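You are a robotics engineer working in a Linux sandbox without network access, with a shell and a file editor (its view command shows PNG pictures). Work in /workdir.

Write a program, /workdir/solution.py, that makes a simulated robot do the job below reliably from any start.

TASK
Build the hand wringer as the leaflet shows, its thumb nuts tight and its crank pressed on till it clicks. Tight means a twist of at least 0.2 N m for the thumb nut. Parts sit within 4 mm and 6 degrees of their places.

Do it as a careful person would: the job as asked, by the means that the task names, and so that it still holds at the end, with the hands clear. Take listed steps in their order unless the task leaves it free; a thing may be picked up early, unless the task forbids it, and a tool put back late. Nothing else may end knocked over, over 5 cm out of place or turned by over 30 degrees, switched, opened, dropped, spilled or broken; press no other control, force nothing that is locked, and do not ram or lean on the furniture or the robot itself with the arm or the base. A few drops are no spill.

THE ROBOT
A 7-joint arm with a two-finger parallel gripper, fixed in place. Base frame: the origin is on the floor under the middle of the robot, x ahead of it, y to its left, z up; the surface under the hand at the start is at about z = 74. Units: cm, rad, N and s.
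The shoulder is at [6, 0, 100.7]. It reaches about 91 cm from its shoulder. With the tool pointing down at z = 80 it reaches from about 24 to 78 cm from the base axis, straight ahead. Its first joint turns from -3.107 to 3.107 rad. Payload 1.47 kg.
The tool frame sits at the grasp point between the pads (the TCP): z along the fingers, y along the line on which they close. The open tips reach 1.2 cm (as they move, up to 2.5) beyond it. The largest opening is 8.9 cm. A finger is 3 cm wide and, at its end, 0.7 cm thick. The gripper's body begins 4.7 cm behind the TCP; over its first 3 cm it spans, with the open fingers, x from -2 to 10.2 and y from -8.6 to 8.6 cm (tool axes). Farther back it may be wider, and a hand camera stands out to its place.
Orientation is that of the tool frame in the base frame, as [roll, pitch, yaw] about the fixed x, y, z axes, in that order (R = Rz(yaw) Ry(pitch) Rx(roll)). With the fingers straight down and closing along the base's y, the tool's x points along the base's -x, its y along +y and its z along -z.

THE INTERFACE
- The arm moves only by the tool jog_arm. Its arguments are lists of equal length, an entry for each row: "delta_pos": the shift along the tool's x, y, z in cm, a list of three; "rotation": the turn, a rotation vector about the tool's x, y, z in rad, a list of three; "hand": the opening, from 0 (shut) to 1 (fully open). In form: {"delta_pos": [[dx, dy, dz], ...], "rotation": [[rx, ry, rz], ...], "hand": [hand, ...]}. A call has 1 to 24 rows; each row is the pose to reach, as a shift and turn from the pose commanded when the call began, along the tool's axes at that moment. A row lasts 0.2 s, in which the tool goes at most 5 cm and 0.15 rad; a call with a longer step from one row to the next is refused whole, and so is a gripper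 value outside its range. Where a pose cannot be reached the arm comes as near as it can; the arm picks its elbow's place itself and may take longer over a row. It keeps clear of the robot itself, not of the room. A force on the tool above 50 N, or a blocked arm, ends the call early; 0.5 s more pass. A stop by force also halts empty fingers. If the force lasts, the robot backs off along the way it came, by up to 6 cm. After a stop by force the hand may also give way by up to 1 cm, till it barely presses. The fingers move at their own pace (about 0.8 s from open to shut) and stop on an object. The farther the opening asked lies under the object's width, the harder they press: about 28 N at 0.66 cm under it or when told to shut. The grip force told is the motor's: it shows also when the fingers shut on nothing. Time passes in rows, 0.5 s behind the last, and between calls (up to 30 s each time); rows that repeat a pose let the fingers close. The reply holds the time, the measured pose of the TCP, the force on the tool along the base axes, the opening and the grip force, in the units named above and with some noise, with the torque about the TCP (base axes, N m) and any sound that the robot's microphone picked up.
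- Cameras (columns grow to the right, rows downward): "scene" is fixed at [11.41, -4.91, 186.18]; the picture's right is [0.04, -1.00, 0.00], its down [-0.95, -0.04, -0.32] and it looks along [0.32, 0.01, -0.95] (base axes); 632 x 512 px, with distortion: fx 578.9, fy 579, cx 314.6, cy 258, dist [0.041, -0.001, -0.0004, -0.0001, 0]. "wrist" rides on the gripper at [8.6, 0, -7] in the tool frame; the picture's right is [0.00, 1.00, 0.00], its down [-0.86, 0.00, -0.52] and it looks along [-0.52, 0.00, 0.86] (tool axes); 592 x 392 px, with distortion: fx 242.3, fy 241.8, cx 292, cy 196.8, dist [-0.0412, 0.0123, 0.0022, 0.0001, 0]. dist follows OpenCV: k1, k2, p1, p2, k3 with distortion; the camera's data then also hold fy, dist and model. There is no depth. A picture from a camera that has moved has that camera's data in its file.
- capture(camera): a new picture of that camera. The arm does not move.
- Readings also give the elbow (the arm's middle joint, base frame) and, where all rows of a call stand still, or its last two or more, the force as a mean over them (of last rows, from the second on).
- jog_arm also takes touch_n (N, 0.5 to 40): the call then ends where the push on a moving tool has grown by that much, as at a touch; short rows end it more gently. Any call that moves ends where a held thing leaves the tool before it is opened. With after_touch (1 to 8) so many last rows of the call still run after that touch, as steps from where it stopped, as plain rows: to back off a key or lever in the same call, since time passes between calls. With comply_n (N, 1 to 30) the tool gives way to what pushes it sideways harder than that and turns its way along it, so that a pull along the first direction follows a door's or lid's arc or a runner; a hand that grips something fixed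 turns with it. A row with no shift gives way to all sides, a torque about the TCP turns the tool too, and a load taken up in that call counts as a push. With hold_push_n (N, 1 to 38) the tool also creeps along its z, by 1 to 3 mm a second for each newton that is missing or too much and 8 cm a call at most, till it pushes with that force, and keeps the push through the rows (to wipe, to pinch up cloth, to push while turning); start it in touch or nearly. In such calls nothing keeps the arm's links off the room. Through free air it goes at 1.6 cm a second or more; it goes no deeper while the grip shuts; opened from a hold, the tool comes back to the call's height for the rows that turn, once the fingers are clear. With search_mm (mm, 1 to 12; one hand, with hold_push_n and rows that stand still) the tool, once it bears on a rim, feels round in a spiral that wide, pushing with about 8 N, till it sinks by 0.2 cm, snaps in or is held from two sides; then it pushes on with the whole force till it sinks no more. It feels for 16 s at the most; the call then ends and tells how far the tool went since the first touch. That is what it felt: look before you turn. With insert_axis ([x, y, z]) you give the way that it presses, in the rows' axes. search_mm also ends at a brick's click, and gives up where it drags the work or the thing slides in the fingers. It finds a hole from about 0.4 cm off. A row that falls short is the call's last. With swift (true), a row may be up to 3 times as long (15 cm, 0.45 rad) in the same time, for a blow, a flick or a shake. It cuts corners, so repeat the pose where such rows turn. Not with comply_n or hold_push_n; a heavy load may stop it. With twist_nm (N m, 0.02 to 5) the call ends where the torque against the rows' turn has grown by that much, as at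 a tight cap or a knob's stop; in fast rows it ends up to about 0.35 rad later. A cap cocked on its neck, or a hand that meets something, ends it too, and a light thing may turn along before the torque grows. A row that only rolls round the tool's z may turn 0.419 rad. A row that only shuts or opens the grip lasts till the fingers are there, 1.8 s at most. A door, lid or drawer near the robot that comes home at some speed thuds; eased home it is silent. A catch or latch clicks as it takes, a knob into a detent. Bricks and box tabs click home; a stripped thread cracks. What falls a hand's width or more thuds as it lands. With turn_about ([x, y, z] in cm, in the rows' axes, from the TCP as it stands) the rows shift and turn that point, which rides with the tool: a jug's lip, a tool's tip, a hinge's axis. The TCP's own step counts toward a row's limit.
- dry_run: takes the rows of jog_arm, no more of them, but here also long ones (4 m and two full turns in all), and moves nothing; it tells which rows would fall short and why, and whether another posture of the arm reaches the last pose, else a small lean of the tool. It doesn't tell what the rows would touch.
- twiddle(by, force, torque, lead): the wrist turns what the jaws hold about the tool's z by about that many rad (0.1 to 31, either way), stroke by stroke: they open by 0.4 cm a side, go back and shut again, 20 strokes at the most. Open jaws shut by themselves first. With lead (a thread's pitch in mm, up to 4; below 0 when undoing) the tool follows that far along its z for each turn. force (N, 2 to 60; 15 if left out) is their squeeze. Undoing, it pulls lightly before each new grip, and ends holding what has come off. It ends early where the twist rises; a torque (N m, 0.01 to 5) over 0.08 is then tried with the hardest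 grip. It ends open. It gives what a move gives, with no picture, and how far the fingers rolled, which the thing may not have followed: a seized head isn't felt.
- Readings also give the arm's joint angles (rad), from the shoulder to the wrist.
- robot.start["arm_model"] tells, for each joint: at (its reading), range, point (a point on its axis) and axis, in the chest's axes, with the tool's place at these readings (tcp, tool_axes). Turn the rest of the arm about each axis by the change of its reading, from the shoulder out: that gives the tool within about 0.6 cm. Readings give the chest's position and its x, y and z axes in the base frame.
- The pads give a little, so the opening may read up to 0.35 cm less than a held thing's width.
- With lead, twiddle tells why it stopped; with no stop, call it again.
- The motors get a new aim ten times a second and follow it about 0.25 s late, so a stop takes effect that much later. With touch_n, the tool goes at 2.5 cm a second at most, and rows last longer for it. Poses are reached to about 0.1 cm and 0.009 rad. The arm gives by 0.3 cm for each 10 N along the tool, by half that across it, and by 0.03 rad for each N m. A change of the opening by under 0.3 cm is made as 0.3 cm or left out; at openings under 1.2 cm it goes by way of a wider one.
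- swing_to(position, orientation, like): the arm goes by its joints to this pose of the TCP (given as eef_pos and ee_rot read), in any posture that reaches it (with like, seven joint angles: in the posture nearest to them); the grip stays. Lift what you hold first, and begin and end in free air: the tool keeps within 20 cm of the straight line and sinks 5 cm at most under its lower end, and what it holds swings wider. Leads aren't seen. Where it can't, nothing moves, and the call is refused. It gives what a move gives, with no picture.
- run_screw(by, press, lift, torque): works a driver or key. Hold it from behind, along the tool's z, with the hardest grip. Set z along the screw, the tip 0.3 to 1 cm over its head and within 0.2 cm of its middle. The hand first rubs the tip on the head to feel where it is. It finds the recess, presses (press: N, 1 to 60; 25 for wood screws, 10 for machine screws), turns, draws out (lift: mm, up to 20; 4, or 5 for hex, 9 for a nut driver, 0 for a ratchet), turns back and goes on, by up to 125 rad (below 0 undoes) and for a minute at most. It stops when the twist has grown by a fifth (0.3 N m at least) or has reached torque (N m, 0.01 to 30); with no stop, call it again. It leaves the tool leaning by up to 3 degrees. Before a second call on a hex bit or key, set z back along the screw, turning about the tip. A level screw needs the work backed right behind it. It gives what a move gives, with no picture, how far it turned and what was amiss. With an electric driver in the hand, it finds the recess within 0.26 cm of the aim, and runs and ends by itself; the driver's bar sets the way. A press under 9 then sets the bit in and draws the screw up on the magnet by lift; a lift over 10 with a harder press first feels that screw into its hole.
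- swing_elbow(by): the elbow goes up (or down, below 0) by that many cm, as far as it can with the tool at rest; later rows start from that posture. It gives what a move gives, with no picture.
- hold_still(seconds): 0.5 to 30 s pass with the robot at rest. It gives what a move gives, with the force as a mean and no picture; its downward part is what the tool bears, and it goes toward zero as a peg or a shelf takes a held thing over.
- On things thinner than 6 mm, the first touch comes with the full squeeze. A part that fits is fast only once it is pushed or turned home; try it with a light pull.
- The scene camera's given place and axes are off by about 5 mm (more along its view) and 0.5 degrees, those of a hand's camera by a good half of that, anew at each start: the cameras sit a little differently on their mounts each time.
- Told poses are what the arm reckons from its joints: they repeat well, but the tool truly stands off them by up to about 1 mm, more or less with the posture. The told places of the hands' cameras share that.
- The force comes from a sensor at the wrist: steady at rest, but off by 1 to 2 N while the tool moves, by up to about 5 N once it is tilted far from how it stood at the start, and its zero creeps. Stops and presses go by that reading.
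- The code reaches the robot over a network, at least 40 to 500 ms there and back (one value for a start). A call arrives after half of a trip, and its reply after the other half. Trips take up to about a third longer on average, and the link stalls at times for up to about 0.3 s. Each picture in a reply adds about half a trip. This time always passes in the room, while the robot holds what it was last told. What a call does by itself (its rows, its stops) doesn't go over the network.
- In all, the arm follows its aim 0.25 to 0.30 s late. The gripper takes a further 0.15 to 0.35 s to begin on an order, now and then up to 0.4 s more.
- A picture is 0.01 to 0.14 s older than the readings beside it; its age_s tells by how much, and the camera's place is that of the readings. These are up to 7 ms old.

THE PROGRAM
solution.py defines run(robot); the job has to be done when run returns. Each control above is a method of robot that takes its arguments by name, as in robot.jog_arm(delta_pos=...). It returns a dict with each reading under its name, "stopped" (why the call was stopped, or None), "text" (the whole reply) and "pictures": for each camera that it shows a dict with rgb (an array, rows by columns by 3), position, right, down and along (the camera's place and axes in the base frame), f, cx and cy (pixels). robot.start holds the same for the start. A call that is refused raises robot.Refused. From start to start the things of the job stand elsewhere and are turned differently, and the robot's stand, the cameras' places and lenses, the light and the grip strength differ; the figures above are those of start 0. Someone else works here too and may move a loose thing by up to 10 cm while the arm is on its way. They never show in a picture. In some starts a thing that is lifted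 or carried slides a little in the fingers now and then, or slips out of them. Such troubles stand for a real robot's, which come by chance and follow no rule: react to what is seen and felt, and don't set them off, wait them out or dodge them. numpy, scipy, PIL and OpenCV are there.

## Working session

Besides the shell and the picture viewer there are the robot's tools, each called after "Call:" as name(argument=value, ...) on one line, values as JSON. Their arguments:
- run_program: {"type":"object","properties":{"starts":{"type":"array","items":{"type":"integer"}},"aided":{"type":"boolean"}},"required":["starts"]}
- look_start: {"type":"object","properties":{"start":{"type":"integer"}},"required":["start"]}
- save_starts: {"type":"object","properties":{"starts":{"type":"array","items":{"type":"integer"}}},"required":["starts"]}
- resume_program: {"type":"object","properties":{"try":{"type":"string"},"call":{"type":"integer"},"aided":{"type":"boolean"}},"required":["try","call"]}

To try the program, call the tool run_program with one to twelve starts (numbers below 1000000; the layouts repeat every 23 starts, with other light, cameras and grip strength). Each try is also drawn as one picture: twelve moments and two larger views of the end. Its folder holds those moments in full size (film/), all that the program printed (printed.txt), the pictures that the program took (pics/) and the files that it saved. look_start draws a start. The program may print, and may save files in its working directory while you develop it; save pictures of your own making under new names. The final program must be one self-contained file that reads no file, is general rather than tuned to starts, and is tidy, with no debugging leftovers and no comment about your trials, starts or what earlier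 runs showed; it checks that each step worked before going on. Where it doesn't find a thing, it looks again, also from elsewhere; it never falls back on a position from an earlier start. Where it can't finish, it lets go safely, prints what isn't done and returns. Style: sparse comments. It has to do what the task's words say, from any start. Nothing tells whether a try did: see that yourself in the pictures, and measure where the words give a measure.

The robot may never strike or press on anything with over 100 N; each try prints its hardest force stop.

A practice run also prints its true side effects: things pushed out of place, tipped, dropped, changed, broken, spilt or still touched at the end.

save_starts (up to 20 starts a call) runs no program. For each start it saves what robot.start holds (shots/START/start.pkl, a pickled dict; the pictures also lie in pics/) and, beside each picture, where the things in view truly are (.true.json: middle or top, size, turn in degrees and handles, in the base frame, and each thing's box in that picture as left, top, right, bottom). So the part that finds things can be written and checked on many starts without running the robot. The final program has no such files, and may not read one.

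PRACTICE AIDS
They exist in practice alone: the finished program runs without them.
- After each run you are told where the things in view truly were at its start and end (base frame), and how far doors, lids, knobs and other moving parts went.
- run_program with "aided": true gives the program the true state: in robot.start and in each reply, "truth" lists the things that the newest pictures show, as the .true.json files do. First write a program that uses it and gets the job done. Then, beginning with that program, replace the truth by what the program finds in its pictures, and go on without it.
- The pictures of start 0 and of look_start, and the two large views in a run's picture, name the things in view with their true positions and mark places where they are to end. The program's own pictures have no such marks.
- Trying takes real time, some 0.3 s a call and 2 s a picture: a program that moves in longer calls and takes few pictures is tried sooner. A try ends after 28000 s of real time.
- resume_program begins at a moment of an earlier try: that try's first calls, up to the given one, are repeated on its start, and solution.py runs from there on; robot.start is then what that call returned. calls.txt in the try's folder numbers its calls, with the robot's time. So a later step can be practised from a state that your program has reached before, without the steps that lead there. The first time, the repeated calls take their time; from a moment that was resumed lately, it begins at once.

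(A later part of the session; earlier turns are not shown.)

View /workdir/runs/035_start351/film.png

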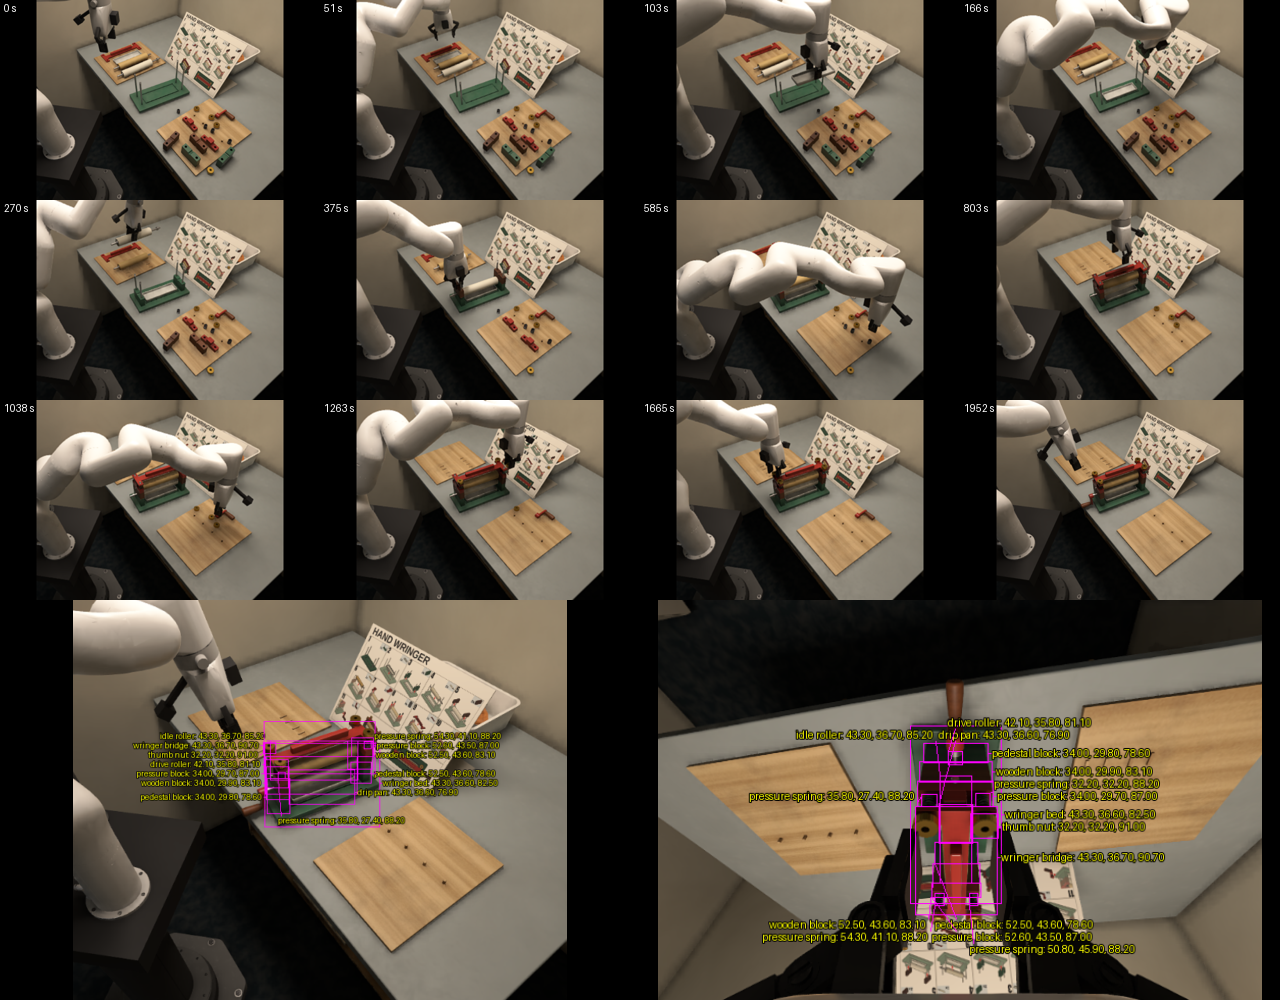

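Call:
run_program(starts=[4600,9201,13802,18403,23004,27605,32206,36807,41408,46009,50610,55211])

```text
start 4600: the program ran to its end; ended at 2507 s after 838 calls; force stops 0; side effects: none; picture: runs/036_start4600/film.png
truly, at the start (base frame, cm): wringer bed middle [47.5, -1.3, 82.5], turned 135.0 degrees; drip pan middle [46.8, 34.7, 75.7], turned 1.0 degrees; pedestal block middle [35.0, -28.8, 77.4], turned -2.0 degrees; wooden block middle [40.5, -28.8, 76.9], turned -2.0 degrees; pressure block middle [46.0, -28.8, 76.7], turned -2.0 degrees; pedestal block middle [35.0, -41.2, 77.4], turned 2.0 degrees; wooden block middle [40.5, -41.2, 76.9], turned 2.0 degrees; pressure block middle [46.0, -41.2, 76.7], turned 2.0 degrees; drive roller middle [47.3, 21.2, 76.9], turned -89.0 degrees; idle roller middle [47.0, 28.1, 76.9], turned -89.0 degrees; wringer bridge middle [46.6, 42.7, 76.2], turned 1.0 degrees; pressure spring middle [30.7, -19.9, 75.2], turned 59.0 degrees; pressure spring middle [52.8, -38.4, 76.1], turned -160.0 degrees; pressure spring middle [51.2, -34.6, 76.1], turned 170.0 degrees; pressure spring middle [52.1, -51.3, 75.2], turned -67.0 degrees; thumb nut middle [49.6, -19.6, 74.8], turned -103.0 degrees
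truly, at the end (base frame, cm): wringer bed middle [47.6, -1.3, 82.5], turned 135.0 degrees; drip pan middle [47.7, -1.2, 76.9], turned -45.0 degrees; pedestal block middle [39.5, 7.0, 78.6], turned 135.0 degrees; wooden block middle [55.7, -9.5, 83.1], turned 135.0 degrees; pressure block middle [39.4, 6.9, 87.0], turned -45.0 degrees; pedestal block middle [55.7, -9.5, 78.6], turned 134.0 degrees; wooden block middle [39.5, 6.9, 83.1], turned 135.0 degrees; pressure block middle [55.7, -9.5, 87.0], turned 135.0 degrees; drive roller middle [48.6, -2.3, 81.1], turned -135.0 degrees; idle roller middle [47.6, -1.3, 85.2], turned -135.0 degrees; wringer bridge middle [47.7, -1.3, 90.7], turned -45.0 degrees; pressure spring middle [37.3, 4.9, 88.2], turned 128.0 degrees; pressure spring middle [53.6, -11.6, 88.2], turned -103.0 degrees; pressure spring middle [41.7, 9.0, 88.2], turned -48.0 degrees; pressure spring middle [57.7, -7.4, 88.2], turned -18.0 degrees; thumb nut middle [53.5, -11.6, 91.0], turned -45.0 degrees

start 9201: the program ran to its end; ended at 2006 s after 637 calls; force stops 0; side effects: none; picture: runs/036_start9201/film.png
truly, at the start (base frame, cm): wringer bed middle [29.7, 38.8, 82.5], turned 122.0 degrees; drip pan middle [9.6, 70.7, 75.7], turned 42.0 degrees; pedestal block middle [45.1, 18.5, 77.4], turned 43.0 degrees; wooden block middle [49.0, 22.4, 76.9], turned 43.0 degrees; pressure block middle [76.6, 17.6, 76.3], turned -167.0 degrees; pedestal block middle [53.9, 9.8, 77.4], turned 47.0 degrees; wooden block middle [57.8, 13.7, 76.9], turned 47.0 degrees; pressure block middle [61.7, 17.5, 76.7], turned 47.0 degrees; idle roller middle [14.1, 65.8, 76.9], turned -48.0 degrees; wringer bridge middle [4.3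, 76.6, 76.2], turned 42.0 degrees; pressure spring middle [53.9, 40.0, 75.2], turned 125.0 degrees; pressure spring middle [57.1, 23.5, 76.1], turned -168.0 degrees; pressure spring middle [74.5, 27.9, 76.1], turned 86.0 degrees; pressure spring middle [72.8, 25.1, 76.1], turned -142.0 degrees; thumb nut middle [58.5, 35.9, 75.7], turned -45.0 degrees; thumb nut middle [62.6, 31.8, 75.7], turned -45.0 degrees
truly, at the end (base frame, cm): wringer bed middle [29.7, 38.8, 82.5], turned 122.0 degrees; drip pan middle [29.7, 38.9, 76.9], turned 122.0 degrees; pedestal block middle [35.9, 29.1, 78.6], turned -57.0 degrees; wooden block middle [23.6, 48.6, 83.1], turned -58.0 degrees; pressure block middle [23.6, 48.6, 87.0], turned -58.0 degrees; pedestal block middle [23.6, 48.6, 78.6], turned 122.0 degrees; wooden block middle [36.0, 29.1, 83.1], turned 123.0 degrees; pressure block middle [36.0, 29.1, 87.0], turned 122.0 degrees; drive roller middle [28.9, 40.2, 81.1], turned 32.0 degrees; idle roller middle [29.8, 38.9, 85.2], turned 32.0 degrees; wringer bridge middle [29.6, 38.9, 90.7], turned -57.0 degrees; pressure spring middle [33.4, 27.6, 88.2], turned -173.0 degrees; pressure spring middle [26.0, 50.2, 88.2], turned 169.0 degrees; pressure spring middle [21.0, 47.0, 88.2], turned 104.0 degrees; pressure spring middle [38.4, 30.8, 88.2], turned -154.0 degrees; thumb nut middle [26.1, 50.1, 91.0], turned -66.0 degrees

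start 13802: the program ran to its end; ended at 2207 s after 632 calls; force stops 0; side effects: none; picture: runs/036_start13802/film.png
truly, at the start (base frame, cm): wringer bed middle [38.9, 41.1, 82.5], turned -37.0 degrees; drip pan middle [9.0, 63.9, 75.7], turned 47.0 degrees; pedestal block middle [49.2, 15.3, 77.4], turned -161.0 degrees; wooden block middle [77.8, 10.6, 75.1], turned 137.0 degrees; pressure block middle [52.9, 19.2, 76.7], turned 43.0 degrees; pedestal block middle [53.9, 2.7, 77.4], turned 47.0 degrees; wooden block middle [57.8, 6.6, 76.9], turned 47.0 degrees; pressure block middle [61.7, 10.5, 76.7], turned 47.0 degrees; drive roller middle [19.1, 54.7, 76.9], turned -43.0 degrees; idle roller middle [13.9, 59.4, 76.9], turned -43.0 degrees; wringer bridge middle [3.2, 69.3, 76.2], turned 47.0 degrees; pressure spring middle [46.5, 24.5, 74.7], turned -116.0 degrees; pressure spring middle [65.9, 12.9, 76.1], turned 55.0 degrees; pressure spring middle [59.3, 16.8, 76.1], turned -130.0 degrees; pressure spring middle [62.2, -2.5, 75.2], turned 144.0 degrees; thumb nut middle [58.5, 28.9, 75.7], turned -45.0 degrees
truly, at the end (base frame, cm): wringer bed middle [38.9, 41.0, 82.5], turned -37.0 degrees; drip pan middle [38.9, 41.1, 76.9], turned -37.0 degrees; pedestal block middle [29.7, 48.0, 78.6], turned 143.0 degrees; wooden block middle [48.1, 34.1, 83.1], turned 143.0 degrees; pressure block middle [48.1, 34.1, 87.0], turned 143.0 degrees; pedestal block middle [48.1, 34.1, 78.6], turned 142.0 degrees; wooden block middle [29.7, 48.0, 83.1], turned 143.0 degrees; pressure block middle [29.7, 48.1, 87.0], turned 143.0 degrees; drive roller middle [40.1, 40.1, 81.1], turned -127.0 degrees; idle roller middle [38.9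, 41.1, 85.2], turned 53.0 degrees; wringer bridge middle [38.9, 41.0, 90.7], turned -37.0 degrees; pressure spring middle [27.9, 45.5, 88.2], turned 20.0 degrees; pressure spring middle [31.6, 50.4, 88.2], turned 109.0 degrees; pressure spring middle [46.2, 31.7, 88.2], turned -122.0 degrees; pressure spring middle [49.9, 36.5, 88.2], turned 136.0 degrees; thumb nut middle [46.2, 31.7, 91.0], turned -121.0 degrees

start 18403: the program ran to its end; ended at 2056 s after 666 calls; force stops 0; side effects: none; picture: runs/036_start18403/film.png
truly, at the start (base frame, cm): wringer bed middle [48.2, 8.2, 82.5], turned -95.0 degrees; drip pan middle [47.0, 42.8, 75.7], turned -1.0 degrees; pedestal block middle [35.0, -18.8, 77.4], turned -2.0 degrees; wooden block middle [40.5, -18.8, 76.9], turned -2.0 degrees; pressure block middle [46.0, -18.8, 76.7], turned -2.0 degrees; pedestal block middle [33.6, -32.8, 77.4], turned 177.0 degrees; wooden block middle [40.5, -31.2, 76.9], turned 2.0 degrees; pressure block middle [46.0, -31.2, 76.7], turned 2.0 degrees; drive roller middle [46.9, 29.2, 76.9], turned -91.0 degrees; idle roller middle [46.9, 36.2, 76.9], turned -91.0 degrees; wringer bridge middle [47.1, 50.8, 76.2], turned -1.0 degrees; pressure spring middle [54.9, -15.4, 76.1], turned -61.0 degrees; pressure spring middle [49.6, -23.8, 76.1], turned 141.0 degrees; pressure spring middle [53.2, -31.6, 76.1], turned 109.0 degrees; pressure spring middle [39.9, -40.9, 75.2], turned 163.0 degrees; thumb nut middle [46.1, -11.1, 75.0], turned -151.0 degrees
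truly, at the end (base frame, cm): wringer bed middle [48.2, 8.2, 82.5], turned -95.0 degrees; drip pan middle [48.4, 8.2, 76.9], turned -95.0 degrees; pedestal block middle [47.1, -3.3, 78.6], turned 84.0 degrees; wooden block middle [47.2, -3.3, 83.1], turned 85.0 degrees; pressure block middle [49.4, 19.8, 87.0], turned -95.0 degrees; pedestal block middle [49.4, 19.7, 78.6], turned -95.0 degrees; wooden block middle [49.4, 19.7, 83.1], turned 85.0 degrees; pressure block middle [47.2, -3.3, 87.0], turned 85.0 degrees; drive roller middle [48.4, 9.7, 81.1], turned -5.0 degrees; idle roller middle [48.3, 8.2, 85.2], turned -5.0 degrees; wringer bridge middle [48.3, 8.2, 90.7], turned 85.0 degrees; pressure spring middle [44.2, -3.0, 88.2], turned -36.0 degrees; pressure spring middle [50.1, -3.5, 88.2], turned -114.0 degrees; pressure spring middle [52.3, 19.4, 88.2], turned 157.0 degrees; pressure spring middle [46.4, 20.0, 88.2], turned -112.0 degrees; thumb nut middle [46.3, 20.0, 91.0], turned -116.0 degrees

start 23004: the program ran to its end; ended at 467 s after 250 calls; force stops 0; side effects: none; picture: runs/036_start23004/film.png
truly, at the start (base frame, cm): wringer bed middle [26.9, 44.4, 82.5], turned 48.0 degrees; drip pan middle [4.6, 71.8, 75.7], turned 45.0 degrees; pedestal block middle [38.0, 18.5, 77.4], turned 43.0 degrees; wooden block middle [41.9, 22.4, 76.9], turned 43.0 degrees; pressure block middle [71.1, 19.4, 76.3], turned 28.0 degrees; pedestal block middle [46.8, 9.8, 77.4], turned 47.0 degrees; wooden block middle [50.7, 13.7, 76.9], turned 47.0 degrees; pressure block middle [54.6, 17.5, 76.7], turned 47.0 degrees; drive roller middle [14.3, 62.3, 76.9], turned -45.0 degrees; idle roller middle [9.2, 67.1, 76.9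], turned -45.0 degrees; wringer bridge middle [-1.1, 77.4, 76.2], turned 45.0 degrees; pressure spring middle [30.7, 19.5, 75.2], turned -144.0 degrees; pressure spring middle [65.4, 28.2, 76.1], turned -40.0 degrees; pressure spring middle [48.2, 25.2, 76.1], turned -178.0 degrees; pressure spring middle [65.0, 18.5, 76.1], turned -179.0 degrees; thumb nut middle [48.8, 36.8, 75.7], turned 46.0 degrees
truly, at the end (base frame, cm): wringer bed middle [26.9, 44.4, 82.5], turned 48.0 degrees; drip pan middle [4.6, 71.8, 75.7], turned 45.0 degrees; pedestal block middle [38.0, 18.5, 77.4], turned 43.0 degrees; wooden block middle [41.9, 22.4, 76.9], turned 43.0 degrees; pressure block middle [71.1, 19.4, 76.3], turned 28.0 degrees; pedestal block middle [46.8, 9.8, 77.4], turned 47.0 degrees; wooden block middle [50.7, 13.7, 76.9], turned 47.0 degrees; pressure block middle [54.6, 17.5, 76.7], turned 47.0 degrees; drive roller middle [14.3, 62.3, 76.9], turned -45.0 degrees; idle roller middle [9.2, 67.1, 76.9], turned -45.0 degrees; wringer bridge middle [-1.1, 77.4, 76.2], turned 45.0 degrees; pressure spring middle [30.7, 19.5, 75.2], turned -144.0 degrees; pressure spring middle [65.4, 28.2, 76.1], turned -40.0 degrees; pressure spring middle [48.2, 25.2, 76.1], turned -178.0 degrees; pressure spring middle [65.0, 18.5, 76.1], turned -179.0 degrees; thumb nut middle [48.8, 36.8, 75.7], turned 46.0 degrees
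Not done (the drip pan is nowhere to be seen): drip pan, pedestal block, pedestal block, drive roller, wooden block, wooden block, idle roller, pressure block, pressure block, spring, spring, spring, spring, bridge, thumb nut, thumb nut, thumb nut, thumb nut, crank

start 27605: the program ran to its end; ended at 2093 s after 643 calls; force stops 0; side effects: none; picture: runs/036_start27605/film.png
truly, at the start (base frame, cm): wringer bed middle [36.5, 33.2, 82.5], turned -51.0 degrees; drip pan middle [15.6, 64.1, 75.7], turned 44.0 degrees; pedestal block middle [52.4, 8.3, 77.4], turned 153.0 degrees; wooden block middle [68.5, -2.9, 76.5], turned 103.0 degrees; pressure block middle [61.4, 19.0, 76.7], turned -145.0 degrees; pedestal block middle [61.0, 2.7, 77.4], turned 47.0 degrees; wooden block middle [64.8, 6.6, 76.9], turned 47.0 degrees; pressure block middle [68.7, 10.5, 76.7], turned 47.0 degrees; drive roller middle [25.1, 54.4, 76.9], turned -46.0 degrees; idle roller middle [20.2, 59.4, 76.9], turned -46.0 degrees; wringer bridge middle [10.1, 69.9, 76.2], turned 44.0 degrees; pressure spring middle [56.3, 0.7, 75.2], turned 172.0 degrees; pressure spring middle [80.4, 20.2, 76.1], turned 145.0 degrees; pressure spring middle [70.8, 17.9, 76.1], turned 93.0 degrees; pressure spring middle [74.2, 12.8, 76.1], turned -45.0 degrees; thumb nut middle [63.3, 27.8, 75.7], turned 66.0 degrees
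truly, at the end (base frame, cm): wringer bed middle [36.5, 33.2, 82.5], turned -51.0 degrees; drip pan middle [36.6, 33.2, 76.9], turned 129.0 degrees; pedestal block middle [29.2, 42.1, 78.6], turned 129.0 degrees; wooden block middle [43.9, 24.2, 83.1], turned 129.0 degrees; pressure block middle [43.9, 24.2, 87.0], turned -51.0 degrees; pedestal block middle [43.8, 24.3, 78.6], turned 129.0 degrees; wooden block middle [29.3, 42.1, 83.1], turned 129.0 degrees; pressure block middle [29.3, 42.2, 87.0], turned 129.0 degrees; drive roller middle [35.5, 34.4, 81.1], turned 39.0 degrees; idle roller middle [36.5, 33.2, 85.2], turned 39.0 degrees; wringer bridge middle [36.5, 33.2, 90.7], turned 130.0 degrees; pressure spring middle [27.0, 40.2, 88.2], turned 169.0 degrees; pressure spring middle [46.2, 26.2, 88.2], turned 174.0 degrees; pressure spring middle [31.6, 44.0, 88.2], turned 89.0 degrees; pressure spring middle [41.5, 22.3, 88.2], turned 39.0 degrees; thumb nut middle [41.5, 22.4, 91.0], turned 28.0 degrees

start 32206: the program ran to its end; ended at 1918 s after 641 calls; force stops 0; side effects: none; picture: runs/036_start32206/film.png
truly, at the start (base frame, cm): wringer bed middle [43.3, 36.6, 82.5], turned -143.0 degrees; drip pan middle [18.7, 64.7, 75.7], turned 45.0 degrees; pedestal block middle [74.8, 4.4, 76.5], turned 141.0 degrees; wooden block middle [52.6, 8.2, 76.9], turned -32.0 degrees; pressure block middle [60.0, 19.2, 76.7], turned 43.0 degrees; pedestal block middle [61.0, 2.7, 77.4], turned 47.0 degrees; wooden block middle [63.9, 8.8, 76.9], turned 44.0 degrees; pressure block middle [68.7, 10.5, 76.7], turned 47.0 degrees; drive roller middle [28.5, 55.2, 76.9], turned -45.0 degrees; idle roller middle [23.4, 60.0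, 76.9], turned -45.0 degrees; wringer bridge middle [13.1, 70.4, 76.2], turned 45.0 degrees; pressure spring middle [54.1, 26.5, 75.2], turned 170.0 degrees; pressure spring middle [67.0, 18.7, 76.1], turned -80.0 degrees; pressure spring middle [70.1, 16.9, 76.1], turned -45.0 degrees; pressure spring middle [77.1, 12.4, 76.1], turned -79.0 degrees; thumb nut middle [62.6, 29.0, 75.7], turned -169.0 degrees
truly, at the end (base frame, cm): wringer bed middle [43.3, 36.6, 82.5], turned -143.0 degrees; drip pan middle [43.3, 36.8, 76.9], turned 37.0 degrees; pedestal block middle [34.0, 29.9, 78.6], turned 36.0 degrees; wooden block middle [52.5, 43.6, 83.1], turned 37.0 degrees; pressure block middle [52.5, 43.6, 87.0], turned -144.0 degrees; pedestal block middle [52.5, 43.5, 78.6], turned -143.0 degrees; wooden block middle [34.0, 29.8, 83.1], turned -144.0 degrees; pressure block middle [34.0, 29.8, 87.0], turned -143.0 degrees; drive roller middle [42.1, 35.8, 81.1], turned 126.0 degrees; idle roller middle [43.2, 36.7, 85.2], turned -53.0 degrees; wringer bridge middle [43.3, 36.7, 90.7], turned 37.0 degrees; pressure spring middle [35.8, 27.4, 88.2], turned -49.0 degrees; pressure spring middle [54.3, 41.1, 88.2], turned -104.0 degrees; pressure spring middle [32.3, 32.2, 88.2], turned -98.0 degrees; pressure spring middle [50.7, 46.0, 88.2], turned -119.0 degrees; thumb nut middle [54.3, 41.1, 91.0], turned -133.0 degrees

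start 36807: the program ran to its end; ended at 2320 s after 856 calls; force stops 0; side effects: none; picture: runs/036_start36807/film.png
truly, at the start (base frame, cm): wringer bed middle [34.1, 46.0, 82.5], turned 126.0 degrees; drip pan middle [15.2, 75.3, 75.7], turned 45.0 degrees; pedestal block middle [48.6, 22.1, 77.4], turned 43.0 degrees; wooden block middle [52.5, 26.0, 76.9], turned 43.0 degrees; pressure block middle [69.1, 10.8, 76.3], turned 51.0 degrees; pedestal block middle [57.4, 13.3, 77.4], turned 47.0 degrees; wooden block middle [61.3, 17.2, 76.9], turned 47.0 degrees; pressure block middle [65.2, 21.1, 76.7], turned 47.0 degrees; drive roller middle [24.9, 65.8, 76.9], turned -45.0 degrees; idle roller middle [19.9, 70.6, 76.9], turned -45.0 degrees; wringer bridge middle [9.5, 81.0, 76.2], turned 45.0 degrees; pressure spring middle [54.3, 10.5, 75.2], turned -57.0 degrees; pressure spring middle [62.4, 31.6, 76.1], turned -45.0 degrees; pressure spring middle [65.8, 25.7, 76.1], turned 117.0 degrees; pressure spring middle [77.9, 27.2, 76.1], turned -111.0 degrees; thumb nut middle [42.6, 27.7, 74.8], turned -122.0 degrees
truly, at the end (base frame, cm): wringer bed middle [34.1, 46.0, 82.5], turned 126.0 degrees; drip pan middle [34.1, 46.0, 76.9], turned 126.0 degrees; pedestal block middle [27.3, 55.3, 78.6], turned -53.0 degrees; wooden block middle [40.8, 36.8, 83.1], turned -54.0 degrees; pressure block middle [40.9, 36.7, 87.0], turned 126.0 degrees; pedestal block middle [40.8, 36.7, 78.6], turned 126.0 degrees; wooden block middle [27.3, 55.3, 83.1], turned 126.0 degrees; pressure block middle [27.3, 55.3, 87.0], turned 126.0 degrees; drive roller middle [33.1, 47.3, 81.1], turned 36.0 degrees; idle roller middle [34.1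, 46.0, 85.2], turned 36.0 degrees; wringer bridge middle [34.1, 46.0, 90.7], turned -54.0 degrees; pressure spring middle [43.2, 38.5, 88.2], turned 85.0 degrees; pressure spring middle [38.4, 35.0, 88.2], turned -98.0 degrees; pressure spring middle [24.9, 53.5, 88.2], turned 107.0 degrees; pressure spring middle [29.6, 57.0, 88.2], turned -155.0 degrees; thumb nut middle [29.7, 57.0, 91.0], turned 45.0 degrees

start 41408: the program ran to its end; ended at 2455 s after 820 calls; force stops 0; side effects: none; picture: runs/036_start41408/film.png
truly, at the start (base frame, cm): wringer bed middle [48.1, 8.7, 82.5], turned -158.0 degrees; drip pan middle [47.5, 42.5, 75.7], turned 0.0 degrees; pedestal block middle [33.1, -20.0, 77.4], turned 85.0 degrees; wooden block middle [40.5, -18.8, 76.9], turned -2.0 degrees; pressure block middle [52.6, -42.0, 75.8], turned 63.0 degrees; pedestal block middle [35.0, -31.2, 77.4], turned 2.0 degrees; wooden block middle [40.5, -31.2, 76.9], turned 2.0 degrees; pressure block middle [46.0, -31.2, 76.7], turned 2.0 degrees; drive roller middle [47.7, 28.9, 76.9], turned -90.0 degrees; idle roller middle [47.5, 35.9, 76.9], turned -90.0 degrees; wringer bridge middle [47.4, 50.5, 76.2], turned 0.0 degrees; pressure spring middle [51.8, -10.3, 74.7], turned 90.0 degrees; pressure spring middle [50.3, -32.5, 76.1], turned 64.0 degrees; pressure spring middle [44.7, -23.2, 76.1], turned -35.0 degrees; pressure spring middle [41.7, -37.8, 76.1], turned -129.0 degrees; thumb nut middle [35.8, -9.9, 75.3], turned 177.0 degrees
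truly, at the end (base frame, cm): wringer bed middle [48.1, 8.8, 82.5], turned -158.0 degrees; drip pan middle [48.1, 8.8, 76.9], turned 22.0 degrees; pedestal block middle [37.4, 4.4, 78.6], turned -158.0 degrees; wooden block middle [37.4, 4.4, 83.1], turned 22.0 degrees; pressure block middle [58.8, 13.0, 87.0], turned 22.0 degrees; pedestal block middle [58.7, 13.0, 78.6], turned -157.0 degrees; wooden block middle [58.8, 13.1, 83.1], turned -158.0 degrees; pressure block middle [37.4, 4.4, 87.0], turned 22.0 degrees; drive roller middle [46.6, 8.1, 81.1], turned 112.0 degrees; idle roller middle [48.1, 8.7, 85.2], turned -68.0 degrees; wringer bridge middle [48.2, 8.7, 90.7], turned 22.0 degrees; pressure spring middle [36.2, 7.3, 88.2], turned 107.0 degrees; pressure spring middle [59.9, 10.4, 88.2], turned -155.0 degrees; pressure spring middle [57.6, 15.8, 88.2], turned -44.0 degrees; pressure spring middle [38.6, 1.7, 88.2], turned -106.0 degrees; thumb nut middle [36.3, 7.2, 91.0], turned 37.0 degrees

start 46009: the program ran to its end; ended at 2003 s after 630 calls; force stops 0; side effects: none; picture: runs/036_start46009/film.png
truly, at the start (base frame, cm): wringer bed middle [49.0, 12.0, 82.5], turned 158.0 degrees; drip pan middle [49.0, 47.5, 75.7], turned 0.0 degrees; pedestal block middle [35.0, -13.8, 77.4], turned -2.0 degrees; wooden block middle [38.6, -36.9, 76.5], turned 1.0 degrees; pressure block middle [46.0, -13.8, 76.7], turned -2.0 degrees; pedestal block middle [35.0, -26.2, 77.4], turned 2.0 degrees; wooden block middle [40.5, -26.2, 76.9], turned 2.0 degrees; pressure block middle [46.0, -26.2, 76.7], turned 2.0 degrees; drive roller middle [49.2, 33.9, 76.9], turned -90.0 degrees; idle roller middle [49.0, 40.9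, 76.9], turned -90.0 degrees; wringer bridge middle [49.0, 55.5, 76.2], turned 0.0 degrees; pressure spring middle [30.0, -25.5, 75.2], turned 157.0 degrees; pressure spring middle [51.9, -19.3, 76.1], turned -125.0 degrees; pressure spring middle [49.7, -26.0, 76.1], turned 2.0 degrees; pressure spring middle [53.3, -32.9, 76.1], turned -103.0 degrees; thumb nut middle [52.4, -7.6, 75.7], turned -140.0 degrees
truly, at the end (base frame, cm): wringer bed middle [49.0, 12.0, 82.5], turned 158.0 degrees; drip pan middle [49.1, 12.1, 76.9], turned -22.0 degrees; pedestal block middle [59.7, 7.6, 78.6], turned 158.0 degrees; wooden block middle [59.7, 7.6, 83.1], turned 158.0 degrees; pressure block middle [59.7, 7.6, 87.0], turned -22.0 degrees; pedestal block middle [38.4, 16.3, 78.6], turned 157.0 degrees; wooden block middle [38.3, 16.4, 83.1], turned 158.0 degrees; pressure block middle [38.3, 16.4, 87.0], turned 158.0 degrees; drive roller middle [47.7, 12.6, 81.1], turned 68.0 degrees; idle roller middle [49.0, 12.0, 85.2], turned -112.0 degrees; wringer bridge middle [49.0, 12.0, 90.7], turned -22.0 degrees; pressure spring middle [39.5, 19.1, 88.2], turned 30.0 degrees; pressure spring middle [58.6, 4.8, 88.2], turned -141.0 degrees; pressure spring middle [37.3, 13.6, 88.2], turned 159.0 degrees; pressure spring middle [60.9, 10.4, 88.2], turned -51.0 degrees; thumb nut middle [58.5, 4.8, 91.0], turned -151.0 degrees

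start 50610: the program did not end by itself; ended at 28 s after 18 calls; force stops 0; side effects: none; picture: runs/036_start50610/film.png
truly, at the start (base frame, cm): wringer bed middle [29.0, 31.9, 82.5], turned -34.0 degrees; drip pan middle [8.4, 63.2, 75.7], turned 45.0 degrees; pedestal block middle [45.1, 11.5, 77.4], turned 43.0 degrees; wooden block middle [49.0, 15.4, 76.9], turned 43.0 degrees; pressure block middle [52.9, 19.2, 76.7], turned 43.0 degrees; pedestal block middle [53.9, 2.7, 77.4], turned 47.0 degrees; wooden block middle [57.8, 6.6, 76.9], turned 47.0 degrees; pressure block middle [61.7, 10.5, 76.7], turned 47.0 degrees; drive roller middle [18.1, 53.7, 76.9], turned -45.0 degrees; idle roller middle [13.1, 58.5, 76.9], turned -45.0 degrees; wringer bridge middle [2.8, 68.9, 76.2], turned 45.0 degrees; pressure spring middle [50.2, -0.6, 75.2], turned 170.0 degrees; pressure spring middle [73.5, 19.7, 76.1], turned -37.0 degrees; pressure spring middle [70.1, 17.1, 76.1], turned 168.0 degrees; pressure spring middle [63.4, -0.7, 75.2], turned -57.0 degrees; thumb nut middle [54.4, 27.9, 75.7], turned -44.0 degrees
truly, at the end (base frame, cm): wringer bed middle [29.0, 31.9, 82.5], turned -34.0 degrees; drip pan middle [8.4, 63.2, 75.7], turned 45.0 degrees; pedestal block middle [45.1, 11.5, 77.4], turned 43.0 degrees; wooden block middle [49.0, 15.4, 76.9], turned 43.0 degrees; pressure block middle [52.9, 19.2, 76.7], turned 43.0 degrees; pedestal block middle [53.9, 2.7, 77.4], turned 47.0 degrees; wooden block middle [57.8, 6.6, 76.9], turned 47.0 degrees; pressure block middle [61.7, 10.5, 76.7], turned 47.0 degrees; drive roller middle [18.1, 53.7, 76.9], turned -45.0 degrees; idle roller middle [13.1, 58.5, 76.9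], turned -45.0 degrees; pressure spring middle [50.2, -0.6, 75.2], turned 170.0 degrees; pressure spring middle [73.5, 19.7, 76.1], turned -37.0 degrees; pressure spring middle [70.1, 17.1, 76.1], turned 168.0 degrees; pressure spring middle [63.4, -0.7, 75.2], turned -57.0 degrees; thumb nut middle [54.4, 27.9, 75.7], turned -44.0 degrees; thumb nut middle [62.6, 23.3, 75.7], turned -44.0 degrees

start 55211: the program ran to its end; ended at 1963 s after 678 calls; force stops 0; side effects: none; picture: runs/036_start55211/film.png
truly, at the start (base frame, cm): wringer bed middle [41.7, 7.1, 82.5], turned 0.0 degrees; drip pan middle [48.1, 51.8, 75.7], turned 1.0 degrees; pedestal block middle [35.0, -8.8, 77.4], turned -2.0 degrees; wooden block middle [40.5, -8.8, 76.9], turned -2.0 degrees; pressure block middle [39.3, -31.3, 75.8], turned -87.0 degrees; pedestal block middle [33.8, -20.8, 77.4], turned -110.0 degrees; wooden block middle [40.5, -21.2, 76.9], turned 2.0 degrees; pressure block middle [46.0, -21.2, 76.7], turned 2.0 degrees; drive roller middle [48.5, 38.2, 76.9], turned -89.0 degrees; idle roller middle [48.2, 45.2, 76.9], turned -89.0 degrees; wringer bridge middle [47.9, 59.8, 76.2], turned 1.0 degrees; pressure spring middle [46.0, -3.7, 76.1], turned 116.0 degrees; pressure spring middle [51.0, -21.4, 76.1], turned -158.0 degrees; pressure spring middle [47.1, -14.2, 76.1], turned 168.0 degrees; pressure spring middle [57.1, -32.0, 75.2], turned 5.0 degrees; thumb nut middle [55.4, -4.0, 75.7], turned -134.0 degrees
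truly, at the end (base frame, cm): wringer bed middle [41.7, 7.0, 82.5], turned 0.0 degrees; drip pan middle [41.8, 7.0, 76.9], turned 0.0 degrees; pedestal block middle [53.3, 7.0, 78.6], turned 180.0 degrees; wooden block middle [53.3, 7.0, 83.1], turned -180.0 degrees; pressure block middle [30.2, 7.0, 87.0], turned -180.0 degrees; pedestal block middle [30.3, 7.0, 78.6], turned 0.0 degrees; wooden block middle [30.2, 7.0, 83.1], turned 0.0 degrees; pressure block middle [53.3, 7.0, 87.0], turned -180.0 degrees; drive roller middle [43.3, 7.1, 81.1], turned -90.0 degrees; idle roller middle [41.7, 7.0, 85.2], turned -90.0 degrees; wringer bridge middle [41.8, 7.1, 90.7], turned 0.0 degrees; pressure spring middle [53.3, 4.1, 88.2], turned -61.0 degrees; pressure spring middle [53.2, 10.1, 88.2], turned -117.0 degrees; pressure spring middle [30.3, 4.0, 88.2], turned -117.0 degrees; pressure spring middle [30.3, 10.0, 88.2], turned -176.0 degrees; thumb nut middle [53.2, 4.1, 91.0], turned 143.0 degrees
```

```bash
cd /workdir; md5sum solution.py; for s in 23004 50610; do echo == $s; ls runs/036_start$s; cat runs/036_start$s/printed.txt | cut -c1-300 | head -30; tail -5 runs/036_start$s/calls.txt; ls runs/036_start$s/pics | wc -l; done; free -m; df -h /workdir | tail -1
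```

```text
594358c6a0867e35d87094d25596b384  solution.py
== 23004
calls.txt
film
film.png
pics
printed.txt
solution.py
Not done (the drip pan is nowhere to be seen): drip pan, pedestal block, pedestal block, drive roller, wooden block, wooden block, idle roller, pressure block, pressure block, spring, spring, spring, spring, bridge, thumb nut, thumb nut, thumb nut, thumb nut, crank
226 461.9 s jog_arm
227 462.4 s capture
228 464.3 s jog_arm
229 464.9 s capture
230 467.1 s jog_arm
190
== 50610
calls.txt
film
film.png
pics
printed.txt
solution.py
14 20.0 s capture
15 23.4 s swing_to
16 23.6 s capture
17 27.0 s swing_to
18 27.3 s capture
22
               total        used        free      shared  buff/cache   available
Mem:            3984         309        3747          13         102        3675
Swap:              0           0           0
/dev/vda        252G  6.4G   75G   8% /
```

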